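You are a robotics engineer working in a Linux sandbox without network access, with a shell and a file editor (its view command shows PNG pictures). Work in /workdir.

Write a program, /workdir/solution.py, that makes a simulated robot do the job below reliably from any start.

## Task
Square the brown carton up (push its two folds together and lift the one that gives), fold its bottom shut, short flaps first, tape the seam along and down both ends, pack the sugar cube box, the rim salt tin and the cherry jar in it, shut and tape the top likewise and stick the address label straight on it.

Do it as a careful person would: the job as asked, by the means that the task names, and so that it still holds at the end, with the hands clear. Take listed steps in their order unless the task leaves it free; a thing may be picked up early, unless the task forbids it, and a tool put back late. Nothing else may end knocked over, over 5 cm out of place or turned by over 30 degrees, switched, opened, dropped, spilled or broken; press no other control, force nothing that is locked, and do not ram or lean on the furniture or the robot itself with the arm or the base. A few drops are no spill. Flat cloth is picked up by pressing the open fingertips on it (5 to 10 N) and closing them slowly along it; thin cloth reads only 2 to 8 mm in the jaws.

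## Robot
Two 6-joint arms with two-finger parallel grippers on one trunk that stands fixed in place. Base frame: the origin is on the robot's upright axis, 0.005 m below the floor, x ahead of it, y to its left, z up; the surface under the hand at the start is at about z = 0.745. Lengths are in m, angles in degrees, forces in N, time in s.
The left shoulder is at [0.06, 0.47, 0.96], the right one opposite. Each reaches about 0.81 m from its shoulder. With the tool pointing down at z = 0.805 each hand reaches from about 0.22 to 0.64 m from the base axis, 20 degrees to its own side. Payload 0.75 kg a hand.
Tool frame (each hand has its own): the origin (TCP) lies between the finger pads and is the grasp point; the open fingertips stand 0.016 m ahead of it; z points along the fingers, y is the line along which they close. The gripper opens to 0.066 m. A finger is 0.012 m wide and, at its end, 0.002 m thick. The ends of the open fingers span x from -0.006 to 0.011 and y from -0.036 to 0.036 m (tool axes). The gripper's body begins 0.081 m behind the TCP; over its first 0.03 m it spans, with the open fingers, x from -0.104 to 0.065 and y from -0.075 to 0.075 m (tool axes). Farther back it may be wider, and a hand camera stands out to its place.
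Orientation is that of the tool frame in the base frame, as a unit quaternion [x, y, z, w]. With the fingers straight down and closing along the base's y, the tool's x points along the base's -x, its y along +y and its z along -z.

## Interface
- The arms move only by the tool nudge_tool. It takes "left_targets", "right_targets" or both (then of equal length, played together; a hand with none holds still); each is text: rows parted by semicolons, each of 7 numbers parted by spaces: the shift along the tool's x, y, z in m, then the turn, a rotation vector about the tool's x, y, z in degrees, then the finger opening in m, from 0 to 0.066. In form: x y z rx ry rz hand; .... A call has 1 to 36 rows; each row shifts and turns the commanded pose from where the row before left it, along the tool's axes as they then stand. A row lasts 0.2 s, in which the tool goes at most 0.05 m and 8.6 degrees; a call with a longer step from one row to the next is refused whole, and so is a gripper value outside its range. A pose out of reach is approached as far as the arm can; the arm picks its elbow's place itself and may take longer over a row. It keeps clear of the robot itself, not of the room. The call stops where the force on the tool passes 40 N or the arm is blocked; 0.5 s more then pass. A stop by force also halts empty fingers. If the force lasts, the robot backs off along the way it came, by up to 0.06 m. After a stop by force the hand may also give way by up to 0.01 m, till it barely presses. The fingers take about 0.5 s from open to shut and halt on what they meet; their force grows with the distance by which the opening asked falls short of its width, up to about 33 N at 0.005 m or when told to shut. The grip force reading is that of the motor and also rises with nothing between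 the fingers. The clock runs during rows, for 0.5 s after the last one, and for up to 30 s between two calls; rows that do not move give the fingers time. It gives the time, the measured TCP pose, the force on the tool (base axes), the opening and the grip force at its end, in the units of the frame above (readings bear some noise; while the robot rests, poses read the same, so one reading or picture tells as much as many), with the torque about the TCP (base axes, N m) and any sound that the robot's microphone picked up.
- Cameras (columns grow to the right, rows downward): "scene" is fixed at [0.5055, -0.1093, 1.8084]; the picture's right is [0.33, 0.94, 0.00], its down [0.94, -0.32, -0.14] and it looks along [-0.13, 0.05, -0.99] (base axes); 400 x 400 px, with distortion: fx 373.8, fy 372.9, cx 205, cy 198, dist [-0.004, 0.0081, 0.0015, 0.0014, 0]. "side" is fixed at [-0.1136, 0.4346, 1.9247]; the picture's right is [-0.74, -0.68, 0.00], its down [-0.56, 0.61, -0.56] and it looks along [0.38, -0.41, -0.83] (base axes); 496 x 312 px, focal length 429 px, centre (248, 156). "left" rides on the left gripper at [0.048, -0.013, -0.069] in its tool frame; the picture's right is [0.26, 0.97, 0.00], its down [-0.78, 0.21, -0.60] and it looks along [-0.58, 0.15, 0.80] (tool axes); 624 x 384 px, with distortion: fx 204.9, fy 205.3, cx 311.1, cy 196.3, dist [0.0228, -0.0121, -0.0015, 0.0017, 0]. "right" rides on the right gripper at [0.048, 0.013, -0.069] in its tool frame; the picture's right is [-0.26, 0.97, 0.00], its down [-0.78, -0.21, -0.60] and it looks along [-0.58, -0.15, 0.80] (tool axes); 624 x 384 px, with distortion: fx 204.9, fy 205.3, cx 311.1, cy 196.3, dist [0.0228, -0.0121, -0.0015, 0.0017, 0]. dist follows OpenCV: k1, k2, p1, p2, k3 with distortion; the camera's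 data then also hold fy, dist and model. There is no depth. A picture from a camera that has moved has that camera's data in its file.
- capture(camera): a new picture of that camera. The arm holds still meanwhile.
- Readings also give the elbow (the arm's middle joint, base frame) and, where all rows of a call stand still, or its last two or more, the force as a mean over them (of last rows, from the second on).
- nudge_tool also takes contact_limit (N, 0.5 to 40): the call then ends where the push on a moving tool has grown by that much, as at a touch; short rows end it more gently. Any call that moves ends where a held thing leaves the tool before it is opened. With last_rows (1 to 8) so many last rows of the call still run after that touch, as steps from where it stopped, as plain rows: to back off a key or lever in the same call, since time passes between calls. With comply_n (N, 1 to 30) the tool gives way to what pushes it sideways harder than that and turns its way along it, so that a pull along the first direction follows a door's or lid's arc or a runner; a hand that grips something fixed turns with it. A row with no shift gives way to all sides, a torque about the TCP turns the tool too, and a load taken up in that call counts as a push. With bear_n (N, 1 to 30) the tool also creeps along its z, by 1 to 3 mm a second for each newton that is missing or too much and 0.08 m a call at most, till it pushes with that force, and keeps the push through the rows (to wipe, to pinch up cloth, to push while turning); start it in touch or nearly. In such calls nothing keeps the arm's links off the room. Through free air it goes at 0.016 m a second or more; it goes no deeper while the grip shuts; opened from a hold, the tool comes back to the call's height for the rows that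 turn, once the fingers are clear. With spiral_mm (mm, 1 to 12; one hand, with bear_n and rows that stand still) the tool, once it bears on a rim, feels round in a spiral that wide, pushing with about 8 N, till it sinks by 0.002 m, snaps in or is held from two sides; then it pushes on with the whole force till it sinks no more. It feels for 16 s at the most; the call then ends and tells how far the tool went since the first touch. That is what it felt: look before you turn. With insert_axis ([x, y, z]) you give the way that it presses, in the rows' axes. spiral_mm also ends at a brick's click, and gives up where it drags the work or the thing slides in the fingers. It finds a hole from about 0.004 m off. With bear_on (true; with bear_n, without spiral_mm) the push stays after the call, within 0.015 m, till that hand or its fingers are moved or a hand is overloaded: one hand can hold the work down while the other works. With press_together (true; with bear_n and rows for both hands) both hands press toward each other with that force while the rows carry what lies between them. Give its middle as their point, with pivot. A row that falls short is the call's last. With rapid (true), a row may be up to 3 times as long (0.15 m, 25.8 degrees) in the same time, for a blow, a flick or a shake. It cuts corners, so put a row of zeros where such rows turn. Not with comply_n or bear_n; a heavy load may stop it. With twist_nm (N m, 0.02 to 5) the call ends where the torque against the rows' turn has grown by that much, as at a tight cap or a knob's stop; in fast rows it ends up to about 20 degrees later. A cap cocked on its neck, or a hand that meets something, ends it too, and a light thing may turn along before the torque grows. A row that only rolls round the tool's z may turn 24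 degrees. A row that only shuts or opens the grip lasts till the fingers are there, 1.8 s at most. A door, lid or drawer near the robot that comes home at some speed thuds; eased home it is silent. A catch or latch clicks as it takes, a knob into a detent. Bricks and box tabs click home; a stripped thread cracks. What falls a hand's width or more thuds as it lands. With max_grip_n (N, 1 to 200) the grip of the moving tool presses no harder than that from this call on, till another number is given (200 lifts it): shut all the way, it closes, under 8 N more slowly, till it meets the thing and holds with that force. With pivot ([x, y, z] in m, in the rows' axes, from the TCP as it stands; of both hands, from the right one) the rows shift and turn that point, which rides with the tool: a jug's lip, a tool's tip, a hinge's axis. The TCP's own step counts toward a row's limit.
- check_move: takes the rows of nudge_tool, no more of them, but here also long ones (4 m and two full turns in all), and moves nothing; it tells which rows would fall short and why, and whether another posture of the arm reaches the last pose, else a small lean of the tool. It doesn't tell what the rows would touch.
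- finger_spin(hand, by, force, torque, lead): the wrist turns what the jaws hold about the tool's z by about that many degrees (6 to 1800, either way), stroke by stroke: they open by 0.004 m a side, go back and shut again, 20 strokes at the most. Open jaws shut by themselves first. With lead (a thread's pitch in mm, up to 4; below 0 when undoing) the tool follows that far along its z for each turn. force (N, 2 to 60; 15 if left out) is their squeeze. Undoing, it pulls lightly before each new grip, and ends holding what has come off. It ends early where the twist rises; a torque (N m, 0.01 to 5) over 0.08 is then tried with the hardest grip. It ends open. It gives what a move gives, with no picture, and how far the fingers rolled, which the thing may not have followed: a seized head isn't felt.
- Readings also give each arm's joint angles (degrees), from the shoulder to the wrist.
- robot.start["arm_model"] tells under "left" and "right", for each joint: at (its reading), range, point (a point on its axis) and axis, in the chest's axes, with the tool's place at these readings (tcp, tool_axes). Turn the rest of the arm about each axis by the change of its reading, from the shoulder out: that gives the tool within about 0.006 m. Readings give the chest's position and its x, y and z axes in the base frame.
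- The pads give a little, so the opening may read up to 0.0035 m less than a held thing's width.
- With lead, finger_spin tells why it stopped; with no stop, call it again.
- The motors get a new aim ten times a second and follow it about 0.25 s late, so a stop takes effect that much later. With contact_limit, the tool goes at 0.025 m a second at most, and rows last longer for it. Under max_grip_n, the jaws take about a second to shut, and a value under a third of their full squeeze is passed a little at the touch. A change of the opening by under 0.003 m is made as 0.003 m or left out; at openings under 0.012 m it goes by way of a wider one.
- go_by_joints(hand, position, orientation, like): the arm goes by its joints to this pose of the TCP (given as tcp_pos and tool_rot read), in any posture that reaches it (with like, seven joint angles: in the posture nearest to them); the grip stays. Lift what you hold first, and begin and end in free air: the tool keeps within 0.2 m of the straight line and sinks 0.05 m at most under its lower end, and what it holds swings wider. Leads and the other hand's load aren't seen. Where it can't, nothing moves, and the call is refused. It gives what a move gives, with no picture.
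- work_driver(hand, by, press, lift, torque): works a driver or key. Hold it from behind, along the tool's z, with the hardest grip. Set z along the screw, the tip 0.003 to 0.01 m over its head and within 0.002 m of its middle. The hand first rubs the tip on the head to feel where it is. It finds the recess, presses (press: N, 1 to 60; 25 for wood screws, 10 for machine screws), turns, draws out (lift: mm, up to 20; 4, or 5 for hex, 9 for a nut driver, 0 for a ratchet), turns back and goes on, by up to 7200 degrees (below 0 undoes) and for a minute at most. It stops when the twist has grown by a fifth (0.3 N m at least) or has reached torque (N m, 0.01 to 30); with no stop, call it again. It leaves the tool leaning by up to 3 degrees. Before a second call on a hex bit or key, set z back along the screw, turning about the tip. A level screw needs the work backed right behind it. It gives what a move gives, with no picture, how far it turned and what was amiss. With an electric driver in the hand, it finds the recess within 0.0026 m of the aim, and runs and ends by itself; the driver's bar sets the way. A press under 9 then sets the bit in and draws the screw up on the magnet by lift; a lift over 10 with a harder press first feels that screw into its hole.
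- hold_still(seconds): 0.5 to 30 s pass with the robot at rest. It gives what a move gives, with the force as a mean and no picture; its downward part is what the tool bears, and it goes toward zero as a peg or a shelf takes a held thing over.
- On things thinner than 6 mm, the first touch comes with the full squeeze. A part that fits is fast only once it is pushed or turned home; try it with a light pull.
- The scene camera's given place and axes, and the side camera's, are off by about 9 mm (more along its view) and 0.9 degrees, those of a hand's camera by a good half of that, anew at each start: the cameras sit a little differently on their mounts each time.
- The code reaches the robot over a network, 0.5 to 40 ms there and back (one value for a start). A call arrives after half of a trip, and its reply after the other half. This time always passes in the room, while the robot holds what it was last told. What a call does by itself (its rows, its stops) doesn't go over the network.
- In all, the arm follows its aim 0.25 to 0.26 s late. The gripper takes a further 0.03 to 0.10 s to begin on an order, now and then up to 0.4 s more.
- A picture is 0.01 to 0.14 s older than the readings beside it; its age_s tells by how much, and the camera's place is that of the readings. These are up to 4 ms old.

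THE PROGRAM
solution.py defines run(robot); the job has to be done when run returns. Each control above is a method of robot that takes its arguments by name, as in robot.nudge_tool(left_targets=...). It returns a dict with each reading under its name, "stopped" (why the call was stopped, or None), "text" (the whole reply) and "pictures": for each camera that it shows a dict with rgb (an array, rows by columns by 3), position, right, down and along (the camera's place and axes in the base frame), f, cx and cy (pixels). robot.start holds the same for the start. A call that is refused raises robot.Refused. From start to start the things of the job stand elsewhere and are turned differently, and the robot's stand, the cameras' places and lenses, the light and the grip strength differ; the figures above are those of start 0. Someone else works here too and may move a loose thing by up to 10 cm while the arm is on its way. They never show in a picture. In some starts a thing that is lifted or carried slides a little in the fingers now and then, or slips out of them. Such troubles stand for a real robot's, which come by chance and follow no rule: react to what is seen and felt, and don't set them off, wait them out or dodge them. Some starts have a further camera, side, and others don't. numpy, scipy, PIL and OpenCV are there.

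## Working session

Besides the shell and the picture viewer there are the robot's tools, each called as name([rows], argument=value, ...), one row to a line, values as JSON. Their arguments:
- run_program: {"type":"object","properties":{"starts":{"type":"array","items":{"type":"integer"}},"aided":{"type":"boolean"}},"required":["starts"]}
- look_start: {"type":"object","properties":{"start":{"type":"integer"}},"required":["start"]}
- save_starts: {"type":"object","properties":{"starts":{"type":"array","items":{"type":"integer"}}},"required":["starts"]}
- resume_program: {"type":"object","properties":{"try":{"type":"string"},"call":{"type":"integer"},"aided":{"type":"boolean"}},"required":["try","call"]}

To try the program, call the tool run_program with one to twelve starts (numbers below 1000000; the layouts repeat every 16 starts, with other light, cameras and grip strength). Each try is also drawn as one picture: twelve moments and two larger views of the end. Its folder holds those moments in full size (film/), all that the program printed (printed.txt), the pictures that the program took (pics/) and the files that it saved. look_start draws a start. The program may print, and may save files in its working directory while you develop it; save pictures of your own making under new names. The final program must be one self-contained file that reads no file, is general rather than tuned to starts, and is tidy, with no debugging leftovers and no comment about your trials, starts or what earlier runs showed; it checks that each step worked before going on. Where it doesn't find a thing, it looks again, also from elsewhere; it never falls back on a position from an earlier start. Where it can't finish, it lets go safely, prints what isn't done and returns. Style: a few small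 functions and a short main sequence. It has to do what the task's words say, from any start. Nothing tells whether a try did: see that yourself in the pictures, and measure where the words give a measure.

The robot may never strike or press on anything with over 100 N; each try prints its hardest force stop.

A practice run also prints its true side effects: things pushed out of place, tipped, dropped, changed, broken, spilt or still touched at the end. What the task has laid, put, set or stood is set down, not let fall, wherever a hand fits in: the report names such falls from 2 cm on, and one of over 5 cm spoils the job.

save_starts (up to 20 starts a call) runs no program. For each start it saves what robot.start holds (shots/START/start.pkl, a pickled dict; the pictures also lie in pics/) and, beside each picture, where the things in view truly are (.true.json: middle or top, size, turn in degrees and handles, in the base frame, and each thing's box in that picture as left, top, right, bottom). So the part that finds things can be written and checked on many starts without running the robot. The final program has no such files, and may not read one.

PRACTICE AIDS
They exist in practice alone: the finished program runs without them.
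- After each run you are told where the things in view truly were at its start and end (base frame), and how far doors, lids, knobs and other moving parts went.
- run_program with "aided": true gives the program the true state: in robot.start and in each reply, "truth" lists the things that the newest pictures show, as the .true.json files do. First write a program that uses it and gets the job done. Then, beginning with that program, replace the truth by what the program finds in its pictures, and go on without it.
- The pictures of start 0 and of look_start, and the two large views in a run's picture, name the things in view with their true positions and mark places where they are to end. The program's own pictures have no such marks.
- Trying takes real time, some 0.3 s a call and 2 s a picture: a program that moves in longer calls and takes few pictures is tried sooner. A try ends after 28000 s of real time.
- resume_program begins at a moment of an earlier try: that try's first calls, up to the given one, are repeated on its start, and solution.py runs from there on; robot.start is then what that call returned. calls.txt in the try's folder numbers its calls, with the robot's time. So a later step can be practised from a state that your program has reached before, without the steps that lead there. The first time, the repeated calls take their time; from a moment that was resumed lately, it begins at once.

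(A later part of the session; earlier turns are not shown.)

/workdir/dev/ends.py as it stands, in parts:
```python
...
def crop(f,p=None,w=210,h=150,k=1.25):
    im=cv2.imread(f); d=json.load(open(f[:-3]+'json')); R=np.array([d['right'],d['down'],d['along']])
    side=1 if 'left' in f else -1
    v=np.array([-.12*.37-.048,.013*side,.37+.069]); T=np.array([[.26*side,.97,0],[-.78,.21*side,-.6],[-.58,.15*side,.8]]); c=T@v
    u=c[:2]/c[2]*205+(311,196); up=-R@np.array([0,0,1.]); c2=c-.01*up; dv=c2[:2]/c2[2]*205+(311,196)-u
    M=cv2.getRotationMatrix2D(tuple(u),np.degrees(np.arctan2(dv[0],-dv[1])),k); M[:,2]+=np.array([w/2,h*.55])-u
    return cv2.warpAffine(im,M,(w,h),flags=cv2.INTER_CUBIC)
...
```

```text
truly, at the end (base frame, m): brown carton middle [0.46, -0.149, 0.789], turned -53.0 degrees; sugar cube box middle [0.394, -0.203, 0.756], turned -54.0 degrees; rim salt tin middle [0.341, -0.133, 0.756], turned 16.0 degrees; cherry jar middle [0.443, -0.269, 0.769], turned -56.0 degrees; address label middle [0.417, -0.166, 0.847], turned -142.0 degrees; brown carton right top flap middle [0.438, -0.261, 0.841], turned to 89.9 degrees (shut 90.0, open 0.0); brown carton back top flap middle [0.353, -0.223, 0.845], turned to 90.1 degrees (shut 90.0, open 0.0); brown carton right wall middle [0.462, -0.296, 0.789], turned to 91.8 degrees (shut 90.0, open 0.0); red tape gun middle [0.482, -0.555, 0.761], turned -13.0 degrees; brown carton front top flap middle [0.426, -0.175, 0.845], turned to 90.1 degrees (shut 90.0, open 0.0)
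truly, parts that move: brown carton left wall turns from 90 (shut) to 0 (open) degrees: 2 at the start, 2 to 135 on the way, 91.8 at the end; brown carton left bottom flap turns from 90 (shut) to 0 (open) degrees: 0 at the start, 0 to 106.3 on the way, 89.7 at the end; brown carton front bottom flap turns from 90 (shut) to 0 (open) degrees: 0 at the start, 0 to 90.3 on the way, 90 at the end; brown carton back wall turns from 90 (shut) to 0 (open) degrees: 178 at the start, 45 to 178 on the way, 88.2 at the end; brown carton left top flap turns from 90 (shut) to 0 (open) degrees: 0 at the start, 0 to 103 on the way, 89.9 at the end; brown carton back bottom flap turns from 90 (shut) to 0 (open) degrees: 0 at the start, -0.3 to 90.3 on the way, 90 at the end; brown carton front top flap turns from 90 (shut) to 0 (open) degrees: 0 at the start, -0.8 to 90.3 on the way, 90.1 at the end; brown carton back top flap turns from 90 (shut) to 0 (open) degrees: 0 at the start, -0.3 to 90.3 on the way, 90.1 at the end

start 356: the program ran to its end; ended at 1564 s after 798 calls; force stops 0; side effects: none; picture: runs/167_start356/film.png
truly, at the start (base frame, m): brown carton middle [0.401, -0.137, 0.738], turned -88.0 degrees; sugar cube box middle [0.337, 0.19, 0.753], turned 132.0 degrees; brown carton inside top [0.352, -0.139, 0.824], turned -88.0 degrees; rim salt tin middle [0.296, 0.061, 0.753], turned 123.0 degrees; cherry jar middle [0.429, 0.044, 0.766], turned 159.0 degrees; address label middle [0.541, 0.134, 0.811], turned -113.0 degrees; brown carton left bottom flap middle [0.305, -0.105, 0.745], turned to 0.0 degrees (shut 90.0, open 0.0); brown carton front bottom flap middle [0.302, -0.14, 0.738], turned to 0.0 degrees (shut 90.0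, open 0.0); brown carton left wall middle [0.4, -0.102, 0.745], turned to 2.0 degrees (shut 90.0, open 0.0); label feeder middle [0.565, 0.123, 0.773], turned -113.0 degrees; brown carton back bottom flap middle [0.307, -0.31, 0.748], turned to 0.0 degrees (shut 90.0, open 0.0); brown carton left top flap middle [0.495, -0.099, 0.745], turned to 0.0 degrees (shut 90.0, open 0.0); brown carton back wall middle [0.406, -0.307, 0.748], turned to 178.0 degrees (shut 90.0, open 0.0); brown carton front top flap middle [0.5, -0.134, 0.738], turned to 0.0 degrees (shut 90.0, open 0.0); brown carton back top flap middle [0.505, -0.304, 0.748], turned to 0.0 degrees (shut 90.0, open 0.0)
truly, at the end (base frame, m): brown carton middle [0.457, -0.15, 0.793], turned -54.0 degrees; sugar cube box middle [0.384, -0.195, 0.76], turned 125.0 degrees; brown carton inside top [0.386, -0.2, 0.744], turned -54.0 degrees; rim salt tin middle [0.343, -0.13, 0.76], turned 149.0 degrees; cherry jar middle [0.435, -0.265, 0.773], turned 132.0 degrees; address label middle [0.411, -0.162, 0.851], turned -144.0 degrees; brown carton right top flap middle [0.432, -0.261, 0.845], turned to 89.9 degrees (shut 90.0, open 0.0); brown carton back top flap middle [0.348, -0.221, 0.849], turned to 90.1 degrees (shut 90.0, open 0.0); brown carton right wall middle [0.456, -0.297, 0.793], turned to 91.8 degrees (shut 90.0, open 0.0); red tape gun middle [0.47, -0.558, 0.765], turned 12.0 degrees; brown carton front top flap middle [0.422, -0.175, 0.849], turned to 90.2 degrees (shut 90.0, open 0.0)
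truly, parts that move: brown carton left bottom flap turns from 90 (shut) to 0 (open) degrees: 0 at the start, 0 to 109.3 on the way, 89.7 at the end; brown carton front bottom flap turns from 90 (shut) to 0 (open) degrees: 0 at the start, -0.2 to 90.3 on the way, 90 at the end; brown carton left wall turns from 90 (shut) to 0 (open) degrees: 2 at the start, 2 to 135 on the way, 91.8 at the end; brown carton back bottom flap turns from 90 (shut) to 0 (open) degrees: 0 at the start, -0.6 to 90.3 on the way, 90 at the end; brown carton left top flap turns from 90 (shut) to 0 (open) degrees: 0 at the start, 0 to 114 on the way, 89.9 at the end; brown carton back wall turns from 90 (shut) to 0 (open) degrees: 178 at the start, 45 to 178 on the way, 88.2 at the end; brown carton front top flap turns from 90 (shut) to 0 (open) degrees: 0 at the start, -0.8 to 90.3 on the way, 90.2 at the end; brown carton back top flap turns from 90 (shut) to 0 (open) degrees: 0 at the start, 0 to 90.3 on the way, 90.1 at the end

start 357: the program ran to its end; ended at 1397 s after 720 calls; force stops 0; side effects: none; picture: runs/167_start357/film.png
truly, at the start (base frame, m): brown carton middle [0.467, -0.124, 0.751], turned -89.0 degrees; sugar cube box middle [0.27, 0.085, 0.766], turned -69.0 degrees; brown carton inside top [0.417, -0.125, 0.837], turned -89.0 degrees; rim salt tin middle [0.419, 0.281, 0.766], turned 88.0 degrees; cherry jar middle [0.318, 0.27, 0.779], turned -63.0 degrees; address label middle [0.547, 0.171, 0.824], turned -69.0 degrees; brown carton left bottom flap middle [0.371, -0.091, 0.757], turned to 0.0 degrees (shut 90.0, open 0.0); brown carton front bottom flap middle [0.368, -0.126, 0.751], turned to 0.0 degrees (shut 90.0,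 open 0.0); brown carton left wall middle [0.466, -0.088, 0.757], turned to 2.0 degrees (shut 90.0, open 0.0); brown carton back bottom flap middle [0.372, -0.296, 0.76], turned to 0.0 degrees (shut 90.0, open 0.0); brown carton left top flap middle [0.561, -0.086, 0.757], turned to 0.0 degrees (shut 90.0, open 0.0); brown carton back wall middle [0.47, -0.293, 0.76], turned to 178.0 degrees (shut 90.0, open 0.0); brown carton front top flap middle [0.565, -0.121, 0.751], turned to 0.0 degrees (shut 90.0, open 0.0); label feeder middle [0.572, 0.18, 0.786], turned -69.0 degrees; brown carton back top flap middle [0.569, -0.291, 0.76], turned to 0.0 degrees (shut 90.0, open 0.0); leaflet middle [0.747, -0.156, 0.881], turned -86.0 degrees
truly, at the end (base frame, m): brown carton middle [0.493, -0.117, 0.806], turned -46.0 degrees; sugar cube box middle [0.428, -0.174, 0.773], turned -46.0 degrees; brown carton inside top [0.43, -0.177, 0.757], turned -46.0 degrees; cherry jar middle [0.493, -0.236, 0.786], turned -115.0 degrees; address label middle [0.451, -0.136, 0.864], turned -136.0 degrees; brown carton right wall middle [0.513, -0.262, 0.806], turned to 91.9 degrees (shut 90.0, open 0.0); brown carton back top flap middle [0.395, -0.203, 0.862], turned to 90.1 degrees (shut 90.0, open 0.0); red tape gun middle [0.642, -0.528, 0.778], turned 30.0 degrees; brown carton front top flap middle [0.462, -0.147, 0.862], turned to 90.2 degrees (shut 90.0, open 0.0); leaflet middle [0.747, -0.156, 0.881], turned -86.0 degrees
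truly, parts that move: brown carton left bottom flap turns from 90 (shut) to 0 (open) degrees: 0 at the start, 0 to 103.7 on the way, 89.7 at the end; brown carton front bottom flap turns from 90 (shut) to 0 (open) degrees: 0 at the start, 0 to 90.3 on the way, 90 at the end; brown carton left wall turns from 90 (shut) to 0 (open) degrees: 2 at the start, 2 to 135 on the way, 91.9 at the end; brown carton back bottom flap turns from 90 (shut) to 0 (open) degrees: 0 at the start, 0 to 90.3 on the way, 90 at the end; brown carton left top flap turns from 90 (shut) to 0 (open) degrees: 0 at the start, 0 to 106.8 on the way, 89.9 at the end; brown carton back wall turns from 90 (shut) to 0 (open) degrees: 178 at the start, 45 to 178 on the way, 88.1 at the end; brown carton front top flap turns from 90 (shut) to 0 (open) degrees: 0 at the start, -0.6 to 90.3 on the way, 90.2 at the end; brown carton back top flap turns from 90 (shut) to 0 (open) degrees: 0 at the start, -0.4 to 90.3 on the way, 90.1 at the end
```

```bash
cd /workdir && cat src/50_tape.py && sed -n '/^def tape/,$p' src/45_flaps.py && ls runs | tail -14 && cat dev/cl.py && cat dev/inside.py
```

```text
# ---------------------------------------------------------------- the tape gun

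GUN_GRASP = tips([-0.033, -0.019, 0.015], 0, 56, 180)
GUN_PADS, GUN_HUB = (-0.033, 0, 0.015), ring(0.038, 0.053, 0.036, 0.008, 100)
GUN_BALLS = np.array([(0.01, 0, 0.029, 0), (-0.14, -0.019, 0.029, 0.018), (-0.1, -0.019, 0.029, 0.018),
                      (0.11, -0.025, 0.029, 0.028), (0.14, -0.051, 0.012, 0.013), (0.14, -0.051, 0.046, 0.013),
                      *((*point, 0.031) for point in ring(0.027, 0.029, 0.033, 0.008, 6))])
TAPED = [(line(-0.11, 0.11, 0, SHUT), line(-0.11, 0.11, y, SHUT), WARM, 0.25) for y in (-0.05, 0.05)]
ROLLER, ON_WALL, ON_TOP = shift(0.14, -0.051, 0.029), LONG + 0.0125, SHUT + 0.012
SHOVES = (90, 0), (90, 180), (60, 180)


def shove_gun(rig, gun, end, dip, roll, lean=0, edge=0.0):
    """Slides the tape gun over the table by its handle, and leans it over an edge that lies so far to its left."""
    right, grasp = rig.right, tips([-0.072 if gun.tipped else -0.052, -0.019, 0.018], 0, dip, roll)

    def route():
        poses = [between(gun.pose, end, share) @ turn(X, share * lean, edge * Y) for share in (0.25, 0.5, 0.75, 1)]
        return [pose @ grasp for pose in (*poses, poses[-1] @ shift(z=0.06), shift(z=0.09) @ poses[-1] @ shift(z=0.06))]

    rig.stand(apply(end, [(0.033, 0.008, 0), (-0.04, 0.008, 0)]))
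    right.grip = opening = OPEN if gun.tipped else 0.05
    rig.enter({right: [shift(z=0.15) @ gun.pose @ grasp, gun.pose @ grasp, *route()]})
    rig.confirm(right, gun)
    rig.move({right: [gun.pose @ shift(z=0.05) @ grasp, gun.pose @ grasp]})
    rig.jaws(right, 0)
    rig.holds(right, 0.015, 0.038, gun.name)
    rig.move({right: route()[:4]}, step=0.008, degrees=2)
    rig.jaws(right, opening)
    rig.move({right: route()[4:]}, step=0.015)


def topplings(gun):
    """The options of shove_gun that lean a tipped tape gun so far that it settles a quarter turn on."""
    lean, edge = ((48, -0.048), (80, -0.101))[gun.tipped - 1]
    return [(gun, gun.pose @ shift(y=0.07), dip, roll, lean, edge) for dip, roll in SHOVES]


def hold_gun(arm, seat):
    """Notes that a hand holds the tape gun at a pose in the tool's frame."""
    arm.held, arm.load = seat, (0.42, np.c_[apply(seat, GUN_BALLS[:, :3]), GUN_BALLS[:, 3]])


def check_gun(rig):
    """Measures how the tape gun has slid and swung in the fingers, by the outline of its roll's red hub."""
    right = rig.right
    rig.holds(right, 0.015, 0.028, "tape gun")
    for view in rig.look(right):
        view.figure = np.clip((view.tone - view.camera.card) @ RED / 0.5, 0, 1.1)
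        fits = []
        for rough in (-10, 0, 10, 20):
            def seat(numbers):
                return inverse(GUN_GRASP) @ shift(*numbers[:3]) @ turn(Y, rough + numbers[3], GUN_PADS)

            numbers, hits = fit_edges([view], lambda trial: apply(right.pose @ seat(trial), GUN_HUB),
                                      np.array([0.01, 0.004, 0.01, 10]), (36, 24, 14, 8, 5, 4))
            fits.append((hits, np.hypot(numbers[0] / 2, numbers[2]), seat(numbers * (1, 0, 1, 1))))
        hits, slid, seat = max(fits, key=lambda fit: fit[0])
        require(hits > 14 and slid < 0.012, "the tape gun has slipped in the fingers")
        hold_gun(right, seat)


def take_gun(rig, gun):
    """Lifts the tape gun by its handle, close to the roll."""
    right = rig.right
    right.grip = 0.045
    rig.enter({right: [gun.pose @ shift(-0.03, 0, 0.15) @ GUN_GRASP, gun.pose @ GUN_GRASP]})
    rig.confirm(right, gun)
    rig.move({right: [gun.pose @ shift(z=0.07) @ GUN_GRASP, gun.pose @ GUN_GRASP]})
    rig.settle(right)
    rig.jaws(right, 0)
    rig.holds(right, 0.015, 0.028, gun.name)
    right.cargo, right.taken = gun, right.q
    hold_gun(right, inverse(GUN_GRASP))
    rig.move({right: [gun.pose @ shift(z=0.09) @ GUN_GRASP]}, step=0.008)
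    check_gun(rig)


def return_gun(cell):
    gun = cell.things["gun"]
    cell.find(gun, [], gun.pose[:3, 3], 0.1, [cell.right])
    put_right(cell, gun, shove_gun, topplings, [cell.right])
    if np.any(np.greater(apart(gun.pose, cell.gun_home), (0.025, 12))):
        perform(cell, remove, removals(gun, cell.gun_home), cell.besides(gun))
        gun.pose = cell.gun_home
        cell.confirm(cell.right, gun)


def roller_at(frame, seat, x, z, angle, push_x=0.0, push_z=0.0):
    """The hand's pose that has the gun's roller at (x, z) of the carton with its handle at an angle from the way it goes,
    allowing for how the grip gives under the roller's push."""
    handle = -heading(0, angle)
    roller = shift(x, 0, z)
    roller[:3, :3] = np.column_stack([-handle, np.cross(Y, handle), -Y])
    hand, push = roller @ inverse(seat @ ROLLER), np.array([push_x, 0, push_z])
    pads = apply(hand, (0, 0, 0.012))
    torque = np.cross(roller[:3, 3] - pads, push) @ hand[:3, 0]
    return frame @ shift(*0.002 * push) @ turn(hand[:3, 0], 20 * torque, pads) @ hand


def run_tape(rig, frame, angle, aside):
    """Rolls tape over the far end, along the seam and down the near end, and cuts it. The left hand holds the carton."""
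    left, right = rig.arms
    low = max(0.015, ROBOT_BASE[1][2] - 0.031 - frame[2, 3])
    onto = [(0.16, 0.12, 100), (0.155, 0.045, angle), (ON_WALL, 0.045, angle)]
    up = [*((ON_WALL, z, angle, -4.5) for z in (0.045, 0.012, 0.048)), (ON_WALL, ON_TOP, angle - 8, -3),
          (0.114, ON_TOP + 0.004, 96), (0.104, ON_TOP, 85, 0, -6), (0.06, ON_TOP, 80, 0, -6)]
    along = [(0.05, ON_TOP, 80, 0, -6), (-0.122, ON_TOP, 80, 0, -6)]
    down = [(-0.122, ON_TOP, 78), (-0.13, ON_TOP, 45), (-0.141, 0.064, 22), (-0.142, 0.042, 17),
            (-ON_WALL, 0.042, 17, 4.3), (-ON_WALL, low, 22, 4.5)]
    cut = [(-0.142, low, 40), (-0.15, 0, 65), (-0.165, -0.015, 75)]

    def route(stages):
        return [roller_at(frame, right.held, *stage) for stage in stages]

    rig.enter({right: route(onto + up + along + down + cut)})
    check_gun(rig)
    rig.move({right: route(onto)})
    rig.leave(0.1 * (right.goal[2] - PUSHING_ELBOW))
    rig.bear(left, 18)
    rig.move({right: route(up)}, step=0.005, degrees=2.5)
    rig.bear(left, 0)
    holds = [frame @ tips([x, 0.066, 0.06], -35, 32, -30) for x in (-0.03, -0.05, -0.07)]
    left.grip, beside = 0.0, next((hold for hold in holds if left.postures(hold @ shift(z=0.006))), holds[-1])
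    rig.move({left: [shift(z=0.025) @ left.aim, shift(z=0.02) @ beside, beside]})
    rig.bear(left, 22)
    for stages in (along, down):
        check_gun(rig)
        rig.move({right: route(stages)}, step=0.005, degrees=2.5)
    rig.leave(0.05 * (right.goal[2] - PUSHING_ELBOW) + 0.011)
    away = frame @ shift(*-0.075 * heading(-aside)) @ inverse(frame) @ route(cut)[-1]
    rig.move({right: [*route(cut), away]}, step=0.006, degrees=3)
    rig.move({right: [shift(z=0.06) @ away, *route([(-0.17, 0.11, 75), (0.05, 0.12, 80), onto[0]])]}, step=0.015)
    rig.bear(left, 0)
    rig.move({left: [shift(z=0.03) @ beside @ shift(z=-0.03)]})
def taped(cell):
    """Looks whether tape runs along the seam and down both ends."""
    def face_far_end(rig, yaw):
        rig.enter({rig.right: [carton.pose @ tool((LONG, 0, 0.08), yaw, 48) @ shift(z=-0.37)]})
        rig.leave(rig.right.leeway([rig.right.q]))

    carton = cell.locate(cell.carton)
    perform(cell, face_far_end, zip((135, 125, 115, 108)), cell.besides())
    ends = (cell.views[0], -1), (*cell.look(cell.right), 1)
    return cell.shows(TAPED) and min(tape_tail(view, carton, end, z) for view, end in ends for z in (0.026, 0.046)) > 0.16


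def tape(cell):
    """Tapes the seam. Unless the flaps are held down where that can be done, the carton is first placed and shut anew."""
    carton, gun = cell.carton, cell.things["gun"]
    if not (flaps_down(cell.left) and possible(cell, room_to_tape, tapings(carton), cell.besides(carton, gun), -0.004)):
        cell.let_go(cell.left)
        if taped(cell):
            return
        place_for_taping(cell)
        press_front_flap(cell, carton.frame, 0.05)
        press_back_flap(cell, carton.frame)
        cell.locate(carton, arms=[cell.right])
        require(flaps_down(cell.left), "the flaps do not go down")
    put_right(cell, gun, shove_gun, topplings, [cell.right])
    free(cell, gun, take_gun, lambda moved: [(moved,)])
    take_gun(cell, gun)
    perform(cell, run_tape, tapings(carton), cell.besides(carton, gun))
    cell.put_back(cell.right)
    require(taped(cell), "the tape does not run along the seam and down both ends")
164_start345
166_start339
167_start346
167_start347
167_start348
167_start349
167_start350
167_start351
167_start352
167_start353
167_start354
167_start355
167_start356
167_start357
exec(open('/workdir/dev/off.py').read())
import json
from PIL import Image
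def clean(run):
    """cell calibrated from a clean run's pictures; returns cell, view(n)"""
    k=int(run.split('start')[1]); c=Cell(_R(k)); cams={m.name:m for m in c.cameras.values()}; seats={n:m.seat.copy() for n,m in cams.items()}
    def view(n,r=run,flip=0):
        f=glob.glob('/workdir/runs/%s/pics/%03d_*.png'%(r,n))[0]; name=f.split('_')[-1][:-4]; m=cams[name]; rgb=np.array(Image.open(f).convert('RGB')); v=View(m,rgb); v.rgb=rgb
        if m.arm:
            d=json.load(open(f[:-3]+'json')); P=shift(*d['position']); P[:3,:3]=Rotation.from_matrix(np.column_stack([d['right'],d['down'],d['along']])).as_matrix()
            off=m.arm.offset; m.arm.offset=np.zeros(6); lo,hi=JOINT_LOW.copy(),JOINT_HIGH.copy(); JOINT_LOW[:]-=.1; JOINT_HIGH[:]+=.1
            qs=m.arm.postures(P@inverse(seats[name])); JOINT_LOW[:],JOINT_HIGH[:]=lo,hi; m.arm.offset=off; v.reading=qs[min(flip,len(qs)-1)]; v.settle()
        return v
    ns=sorted(int(os.path.basename(f)[:-4].split('_')[0]) for f in glob.glob('/workdir/runs/%s/pics/*.png'%run))
    vs=[view(n) for n in ns if n][:18]; flat=c.carton
    flat.spot(vs,np.array([.38,-.16,.74]),.24); flat.pose=calibrate(vs,flat.pose); c.survey=vs
    return c,view
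def things_of(c):
    for name,t in c.things.items():
        x,y={"gun":(0.45,-0.58),"leaflet":(0.7,-0.25)}.get(name,(0.45,0.18)); t.spot(c.survey,np.array([x,y,c.carton.pose[2,3]]),.32)
    c.table,c.gun_home=find_table(c.survey,c.besides()),c.things['gun'].pose
def world(k,dz=0):
    W,table,arms=pickle.load(open('/workdir/tmp/w%d.pkl'%k,'rb')); c=Dry(_R(k)); c.carton.pose=W['flat']; c.table=table
    for n,t in c.things.items(): t.pose=W[n]
    for a,(o,s) in zip(c.arms,arms): a.offset=o; a.shoulder=s-dz*Z
    c.gun_home=W['gun']; return c
def room(c,motion,option,things):
    r=Rehearsal(c,things,-.02)
    try: motion(r,*option); return '%3d'%round(r.room*1e3)
    except Failed as e: return '  x' if 'room' in str(e) else '  r'
import sys; sys.path.insert(0,'/workdir/dev')
from ends import *
b=sys.argv[1]; ims=[]
for k in map(int,sys.argv[2:]):
    run='%s_start%d'%(b,k); T,P,nm=triples(run)
    C=[l.split() for l in open('/workdir/runs/%s/calls.txt'%run) if l[:1].isdigit()]
    print(k,'stops',[(c[0],c[1]) for c,d in zip(C[2:],C[3:]) if c[-1]==d[-1]=='go_by_joints'],''.join(n[0] for n in nm[22:]).replace('lrs','|'))
    t=T[-3]; im=crop(t[2],w=200,h=200,k=1.2); cv2.putText(im,'%d #%d'%(k,t[1]),(2,12),0,.4,(0,255,0)); ims.append(im)
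    t=T[-5]; d=json.load(open(t[4][:-3]+'json')); c=np.array([d['right'],d['down'],d['along']])@(np.array([.39,-.18,.8])-d['position']); u=c[:2]/c[2]*d['f']+(d['cx'],d['cy']); s=200/(.42*d['f']/c[2])
    ims.append(cv2.warpAffine(cv2.imread(t[4]),np.array([[s,0,100-s*u[0]],[0,s,100-s*u[1]]]),(200,200),flags=cv2.INTER_CUBIC))
ims+=[0*ims[0]]*(-len(ims)%8)
cv2.imwrite('/workdir/tmp/inside.png',np.vstack([np.hstack(ims[i:i+8]) for i in range(0,len(ims),8)]))
```

save_starts(starts=[350,351])

```text
shots/350: start.pkl, pics/000_scene.true.json, pics/000_right.true.json, pics/000_left.true.json, pics/000_side.true.json
shots/351: start.pkl, pics/000_scene.true.json, pics/000_right.true.json, pics/000_left.true.json, pics/000_side.true.json
```

```bash
cd /workdir && cat src/90_main.py; cat dev/ends.py; for k in 349 350 351; do echo $k; ls runs/167_start$k/pics/*.png | sed 's/.*\///; s/.png//' | awk -F_ '{printf "%s%s ", $1+0, substr($2,1,2)}'; echo; done; ls runs/167_start350
```

```text
# ---------------------------------------------------------------- the job

JOB = [("square the carton up", square_up),
       ("fold its bottom shut", stand_on_end, crease, place_for_taping, shut),
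       ("tape the bottom", tape),
       ("pack the goods", turn_upright, pack_one, pack_one, pack_one),
       ("fold the top shut", crease, place_for_taping, shut),
       ("tape the top", tape),
       ("stick the label on", label),
       ("put the tape gun back", return_gun)]


def recover(cell, arms):
    """Lets go after a mishap, and looks for whatever has slipped out of a hand and for the carton."""
    losses = {arm: np.r_[arm.pose[:2, 3], arm.cargo.pose[2, 3]] for arm in arms if arm.lost_load}
    cell.let_go(*arms)
    require(all(arm.load is NO_LOAD for arm in arms), "a hand cannot set its load down")
    for arm, below in losses.items():
        cell.find(arm.cargo, [], below, 0.2, arms)
    cell.locate(cell.carton, arms=arms)


def attempt(cell, step):
    """Tries a step up to seven times, letting go and looking again in between. Short of room, it makes do with less."""
    cell.daring = 0.0
    for _ in range(6):
        try:
            return step(cell)
        except Failed as trouble:
            cell.daring = min(cell.daring + 0.002 * isinstance(trouble, Cramped), 0.008)
        recover(cell, [cell.right] if step is tape else cell.arms[::-1])
    step(cell)


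def run(robot):
    cell, remaining = Cell(robot), list(JOB)
    try:
        survey(cell)
        while remaining:
            for step in remaining[0][1:]:
                attempt(cell, step)
            remaining.pop(0)
    except (Failed, robot.Refused) as trouble:
        print("Stopped because %s. Not done: %s." % (trouble, ", ".join(words for words, *_ in remaining)))
    cell.let_go(cell.right, cell.left)
import sys,glob,json,os,re,numpy as np,cv2
from scipy import ndimage
def pics(run): return sorted(((int(os.path.basename(f).split('_')[0]),f) for f in glob.glob('/workdir/runs/%s/pics/*.png'%run)))
def triples(run):
    P=pics(run); nm=[f.split('_')[-1][:-4] for n,f in P]
    return [(i,P[i][0],P[i][1],P[i+1][1],P[i+2][1]) for i in range(20,len(P)-2) if nm[i:i+3]==['left','right','scene']],P,nm
def crop(f,p=None,w=210,h=150,k=1.25):
    im=cv2.imread(f); d=json.load(open(f[:-3]+'json')); R=np.array([d['right'],d['down'],d['along']])
    side=1 if 'left' in f else -1
    v=np.array([-.12*.37-.048,.013*side,.37+.069]); T=np.array([[.26*side,.97,0],[-.78,.21*side,-.6],[-.58,.15*side,.8]]); c=T@v
    u=c[:2]/c[2]*205+(311,196); up=-R@np.array([0,0,1.]); c2=c-.01*up; dv=c2[:2]/c2[2]*205+(311,196)-u
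    M=cv2.getRotationMatrix2D(tuple(u),np.degrees(np.arctan2(dv[0],-dv[1])),k); M[:,2]+=np.array([w/2,h*.55])-u
    return cv2.warpAffine(im,M,(w,h),flags=cv2.INTER_CUBIC)
if __name__=='__main__':
    b=sys.argv[1]; rows=[]
    for k in map(int,sys.argv[2:]):
        run='%s_start%d'%(b,k); T,P,nm=triples(run)
        taped=[t for t in T if nm[t[0]-3:t[0]]==['right']*3]
        row=[]
        for f,z in ((taped[0][2],.85),(P[taped[0][0]+3][1],.9),(T[-1][2],1.0),(T[-1][3],1.0),(P[taped[-1][0]+3][1],1.0)):
            im=crop(f,w=160,h=170,k=z); cv2.putText(im,'%d #%s'%(k,os.path.basename(f)[:3]),(2,12),0,.4,(0,255,0)); row.append(im)
        rows.append(np.hstack(row))
    rows+=[0*rows[0]]*(len(rows)%2)
    cv2.imwrite('/workdir/tmp/ends.png',np.vstack([np.hstack(rows[i:i+2]) for i in range(0,len(rows),2)]))
349
0le 0ri 0sc 0si 7le 8ri 11le 12ri 13sc 16le 17ri 21le 22ri 26le 27ri 31le 32ri 36le 37ri 41le 42ri 43sc 52le 53ri 54sc 61ri 81le 1000ri 106ri 107le 108sc 115ri 116le 117sc 124le 125ri 126sc 134le 158ri 159le 160sc 167ri 168le 169sc 176le 177ri 178sc 186le 237le 238ri 239sc 287le 288ri 289sc 317le 318ri 319sc 335le 336ri 337sc 353le 354ri 355sc 379le 380ri 381sc 414ri 415sc 420ri 434ri 440ri 446ri 459ri 463ri 488le 489ri 490sc 495ri 520le 521ri 522sc 548le 549ri 550sc 565ri 566le 567sc 592le 593ri 594sc 621le 622ri 623sc 630ri 648le 649ri 650sc 657ri 663ri 664sc 679ri 680le 681sc 688le 706ri 723le 724ri 725sc 732le 752ri 769le 770ri 771sc 786le 787ri 788sc 813le 814ri 815sc 847ri 848sc 853ri 859ri 864ri 876ri 880ri 904le 905ri 906sc 911ri 916le 979le 980ri 981sc 987ri 988sc 993ri 
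350
0le 0ri 0sc 0si 7le 8ri 11le 12ri 13sc 16le 17ri 21le 22ri 26le 27ri 31le 32ri 36le 37ri 41le 42ri 43sc 52le 53ri 54sc 99le 1005le 1006ri 1007sc 100ri 1012ri 101sc 1029ri 1030sc 1036ri 1042ri 1048ri 1060ri 1064ri 1088le 1089ri 1090sc 1095ri 1105ri 1106sc 1117le 1118ri 1119sc 1124ri 1141ri 1142sc 1148ri 1154ri 1160ri 1172ri 1176ri 1200le 1201ri 1202sc 1207ri 1217ri 1218sc 1229le 1230ri 1231sc 1236ri 1253ri 1254sc 1260ri 1266ri 1282ri 1283sc 1289ri 1295ri 156le 157ri 158sc 191le 192ri 193sc 210le 211ri 212sc 229le 230ri 231sc 257le 258ri 259sc 293ri 294sc 299ri 312ri 318ri 325ri 338ri 342ri 368le 369ri 370sc 375ri 403le 404ri 405sc 436le 437ri 438sc 445le 464ri 482le 483ri 484sc 491le 512ri 529le 530ri 531sc 557le 558ri 559sc 566ri 583le 584ri 585sc 611le 612ri 613sc 628le 629ri 630sc 657le 658ri 659sc 692ri 693sc 699ri 705ri 711ri 723ri 728ri 752le 753ri 754sc 759ri 769ri 770sc 781le 782ri 783sc 788ri 805ri 806sc 812ri 818ri 824ri 836ri 840ri 864le 865ri 866sc 871ri 881ri 882sc 893le 894ri 895sc 900ri 917ri 918sc 924ri 930ri 936ri 948ri 952ri 976le 977ri 978sc 983ri 993ri 994sc 
351
0le 0ri 0sc 0si 7le 8ri 11le 12ri 13sc 16le 17ri 21le 22ri 26le 27ri 31le 32ri 36le 37ri 41le 42ri 43sc 52le 53ri 54sc 1000ri 1018ri 1019sc 1024ri 1030ri 1031sc 1041ri 1042sc 1047ri 1053ri 1058ri 1070ri 1074ri 112le 113ri 114sc 122le 169le 170ri 171sc 188le 189ri 190sc 207le 208ri 209sc 236le 237ri 238sc 272ri 273sc 278ri 284ri 290ri 303ri 307ri 333le 334ri 335sc 340ri 367le 368ri 369sc 397le 398ri 399sc 406le 427ri 444le 445ri 446sc 453le 474ri 491le 492ri 493sc 518le 519ri 520sc 527le 545ri 552ri 553sc 568ri 569le 570sc 577ri 595le 596ri 597sc 622le 623ri 624sc 639le 640ri 641sc 669le 670ri 671sc 703ri 704sc 709ri 715ri 720ri 732ri 751ri 752sc 757ri 763ri 764sc 774ri 775sc 780ri 786ri 791ri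 803ri 807ri 831le 832ri 833sc 838ri 848ri 849sc 860le 861ri 862sc 867ri 897le 898ri 899sc 916ri 917sc 922ri 928ri 933ri 945ri 949ri 967ri 968sc 973ri 979ri 984ri 996ri 
calls.txt
film
film.png
pics
printed.txt
solution.py
```

```bash
cd /workdir && cat > tmp/v1.py <<'E'
import sys; sys.path.insert(0,'/workdir/dev')
from ends import *
def F(run,n): return glob.glob('/workdir/runs/%s/pics/%03d_*.png'%(run,n))[0]
rows=[]
for run,ns in (('167_start350',(368,369,375,752,753,759)),('167_start350',(781,782,788,864,865,871)),('167_start351',(831,832,838,860,861,867)),('167_start349',(904,905,911,488,489,495))):
    row=[]
    for n in ns:
        im=crop(F(run,n),w=260,h=240,k=1.5); cv2.putText(im,'%s #%d'%(run[-3:],n),(2,12),0,.4,(0,255,0)); row.append(im)
    rows.append(np.hstack(row))
cv2.imwrite('/workdir/tmp/v1.png',np.vstack(rows))
E
python3 tmp/v1.py; grep -n "def tape_tail" -A16 src/*.py; grep -n "def shows" -A16 src/*.py
```

```text
src/40_carton.py:224:def tape_tail(view, carton, end, z):
src/40_carton.py-225-    """How much warmer than the card beside it an end wall looks at a height where the tape should come down."""
src/40_carton.py-226-    on, beside = (apply(carton.frame, grid([end * LONG], (-y, y), z + span(0.004, 0.004))) for y in (0.008, 0.05))
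src/40_carton.py-227-    return np.nan_to_num(sample(view.tone, view.project(on)) - sample(view.tone, view.project(beside))).mean(0) @ WARM
src/40_carton.py-228-
src/40_carton.py-229-
src/40_carton.py-230-def which_side(cell, carton):
src/40_carton.py-231-    """Tells on which side a taped carton lies, by where the tape comes down its left end wall."""
src/40_carton.py-232-    view = next(view for view in cell.views if view.camera.arm is cell.left)
src/40_carton.py-233-    other = Carton(carton.pose @ shift(y=(UNFOLDED - SHUT) * np.sign(carton.roll)), -carton.roll, *carton.ends)
src/40_carton.py-234-    return max(carton, other, key=lambda lying: tape_tail(view, lying, -1, 0.036))
src/40_carton.py-235-
src/40_carton.py-236-
src/40_carton.py-237-def turn_upright(cell):
src/40_carton.py-238-    """Rolls the carton over onto its taped bottom."""
src/40_carton.py-239-    def ways(carton):
src/40_carton.py-240-        return [(carton, Carton(carton.pose, 180 * side, *carton.ends), (0, -0.017), 0.02, aside, level * side)
src/28_cell.py:124:    def shows(self, marks):
src/28_cell.py-125-        """Whether the carton had these marks on it when it was last located."""
src/28_cell.py-126-        (x, y, z), steps = self.carton.frame[:3, 3], span(0.008, 0.004)
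src/28_cell.py-127-        return search(self.views, marks, z, x + steps, y + steps, [yaw_of(self.carton.pose)])[1] > 0.4
src/28_cell.py-128-
src/28_cell.py-129-
src/28_cell.py-130-def viewpoint(arm, point, distance, swerve):
src/28_cell.py-131-    """A pose within easy reach in which the hand points at a point."""
src/28_cell.py-132-    bearing = np.degrees(np.arctan2(*(point - arm.shoulder)[1::-1])) + swerve
src/28_cell.py-133-    for dip in (62, 52, 72, 44, 82, 36, 92):
src/28_cell.py-134-        pose = tool(point, bearing, dip) @ shift(0.12 * distance, 0, -distance)
src/28_cell.py-135-        if any(arm.leeway([q]) > 0.01 and (arm.chain(q)[1][3] - arm.shoulder) @ heading(bearing) > 0.1
src/28_cell.py-136-               for q in arm.postures(pose)):
src/28_cell.py-137-            break
src/28_cell.py-138-    return pose
src/28_cell.py-139-
src/28_cell.py-140-
```

View /workdir/tmp/v1.png

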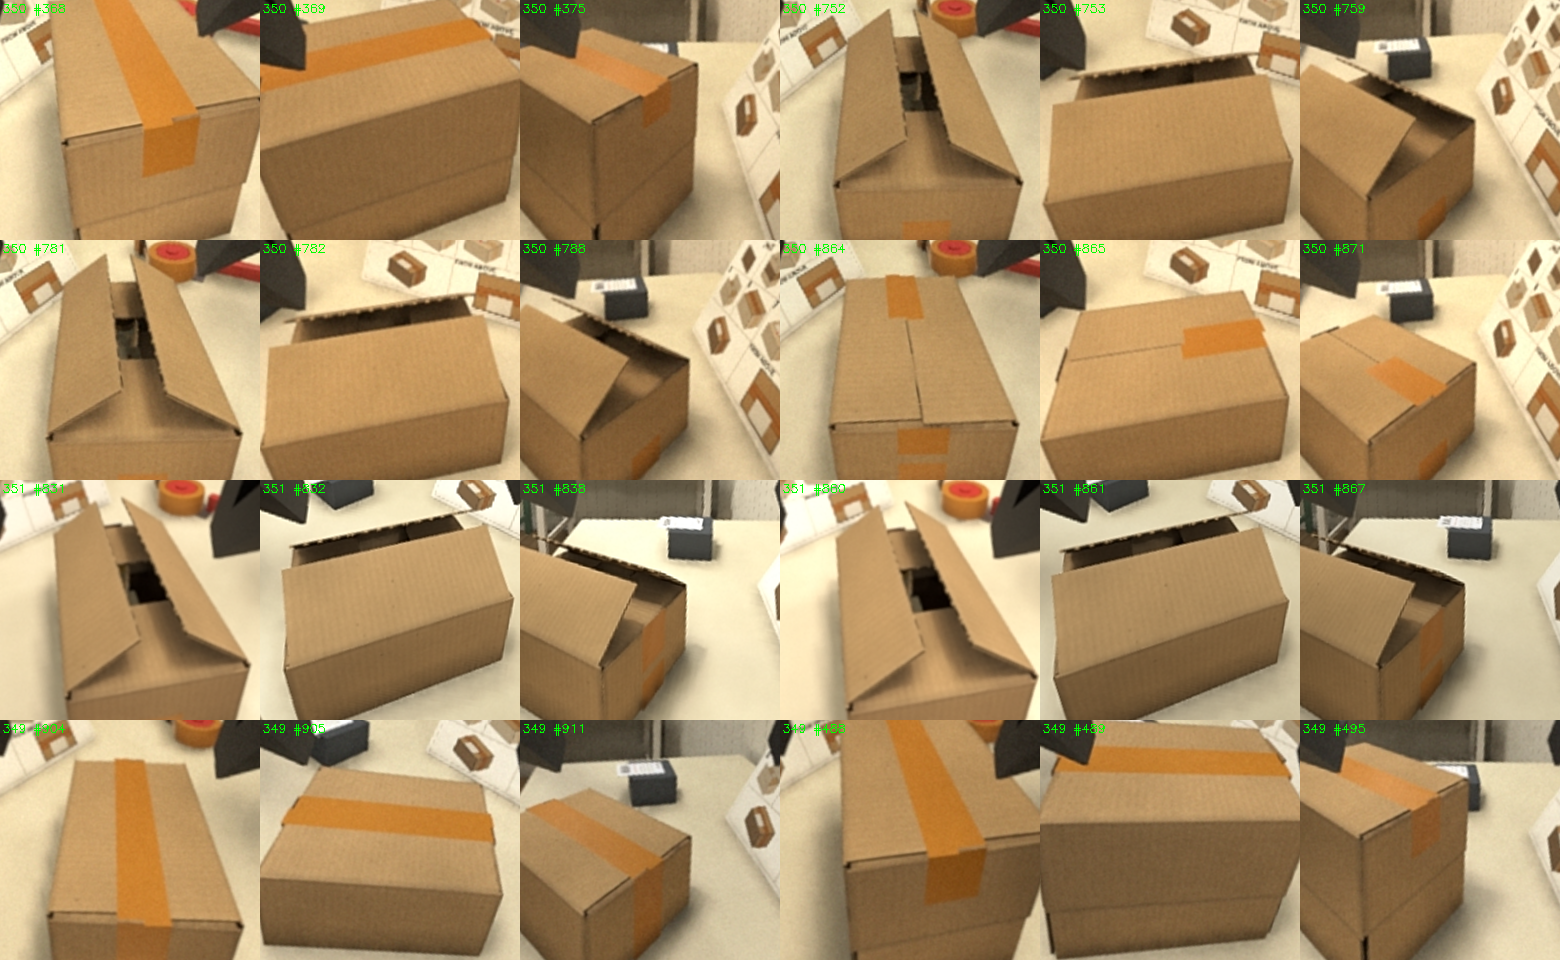

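```bash
cd /workdir && cat > tmp/v2.py <<'E'
import sys; sys.path.insert(0,'/workdir/dev')
from ends import *
def F(run,n): return glob.glob('/workdir/runs/%s/pics/%03d_*.png'%(run,n))[0]
rows=[]
for run,ns in (('167_start350',(318,325,338,342)),('167_start350',(705,711,723,728)),('167_start350',(818,824,836,840)),('167_start351',(715,720,732,763)),('167_start351',(786,791,803,807)),('167_start349',(859,864,876,880))):
    row=[]
    for n in ns:
        im=cv2.resize(cv2.imread(F(run,n)),(468,288),interpolation=cv2.INTER_AREA); cv2.putText(im,'%s #%d'%(run[-3:],n),(2,14),0,.5,(0,255,0),2); row.append(im)
    rows.append(np.hstack(row))
cv2.imwrite('/workdir/tmp/v2.png',np.vstack(rows))
E
python3 tmp/v2.py; sed -n '660,730p' runs/167_start350/calls.txt | tr '\n' ';'
```

```text
660 1322.3 s nudge_tool;661 1323.3 s nudge_tool;662 1327.0 s nudge_tool;663 1327.9 s nudge_tool;664 1328.9 s nudge_tool;665 1329.9 s hold_still;666 1329.9 s capture;667 1337.8 s nudge_tool;668 1338.8 s nudge_tool;669 1339.8 s hold_still;670 1339.8 s capture;671 1347.7 s nudge_tool;672 1353.1 s nudge_tool;673 1361.0 s nudge_tool;674 1362.2 s nudge_tool;675 1369.9 s nudge_tool;676 1371.5 s nudge_tool;677 1372.4 s nudge_tool;678 1373.3 s nudge_tool;679 1375.3 s nudge_tool;680 1376.0 s nudge_tool;681 1383.5 s nudge_tool;682 1384.5 s nudge_tool;683 1392.2 s nudge_tool;684 1393.8 s nudge_tool;685 1394.9 s nudge_tool;686 1396.2 s nudge_tool;687 1399.0 s nudge_tool;688 1400.5 s nudge_tool;689 1403.6 s nudge_tool;690 1410.3 s nudge_tool;691 1411.5 s nudge_tool;692 1412.5 s hold_still;693 1412.5 s capture;694 1412.6 s capture;695 1412.6 s capture;696 1414.1 s nudge_tool;697 1418.4 s nudge_tool;698 1419.5 s nudge_tool;699 1420.6 s hold_still;700 1420.6 s capture;701 1421.8 s nudge_tool;702 1423.3 s nudge_tool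;703 1424.5 s nudge_tool;704 1426.5 s nudge_tool;705 1427.2 s nudge_tool;706 1428.0 s nudge_tool;707 1432.3 s nudge_tool;708 1433.5 s nudge_tool;709 1434.6 s hold_still;710 1434.6 s capture;711 1434.6 s capture;712 1435.9 s nudge_tool;713 1437.4 s nudge_tool;714 1438.3 s nudge_tool;715 1443.5 s nudge_tool;716 1444.8 s nudge_tool;717 1445.6 s nudge_tool;718 1450.7 s nudge_tool;719 1451.6 s nudge_tool;720 1452.9 s nudge_tool;721 1453.9 s hold_still;722 1453.9 s capture;723 1454.0 s capture;724 1454.0 s capture;725 1455.5 s nudge_tool;726 1459.8 s nudge_tool;727 1461.0 s nudge_tool;728 1462.0 s hold_still;729 1462.0 s capture;730 1466.5 s nudge_tool;
```

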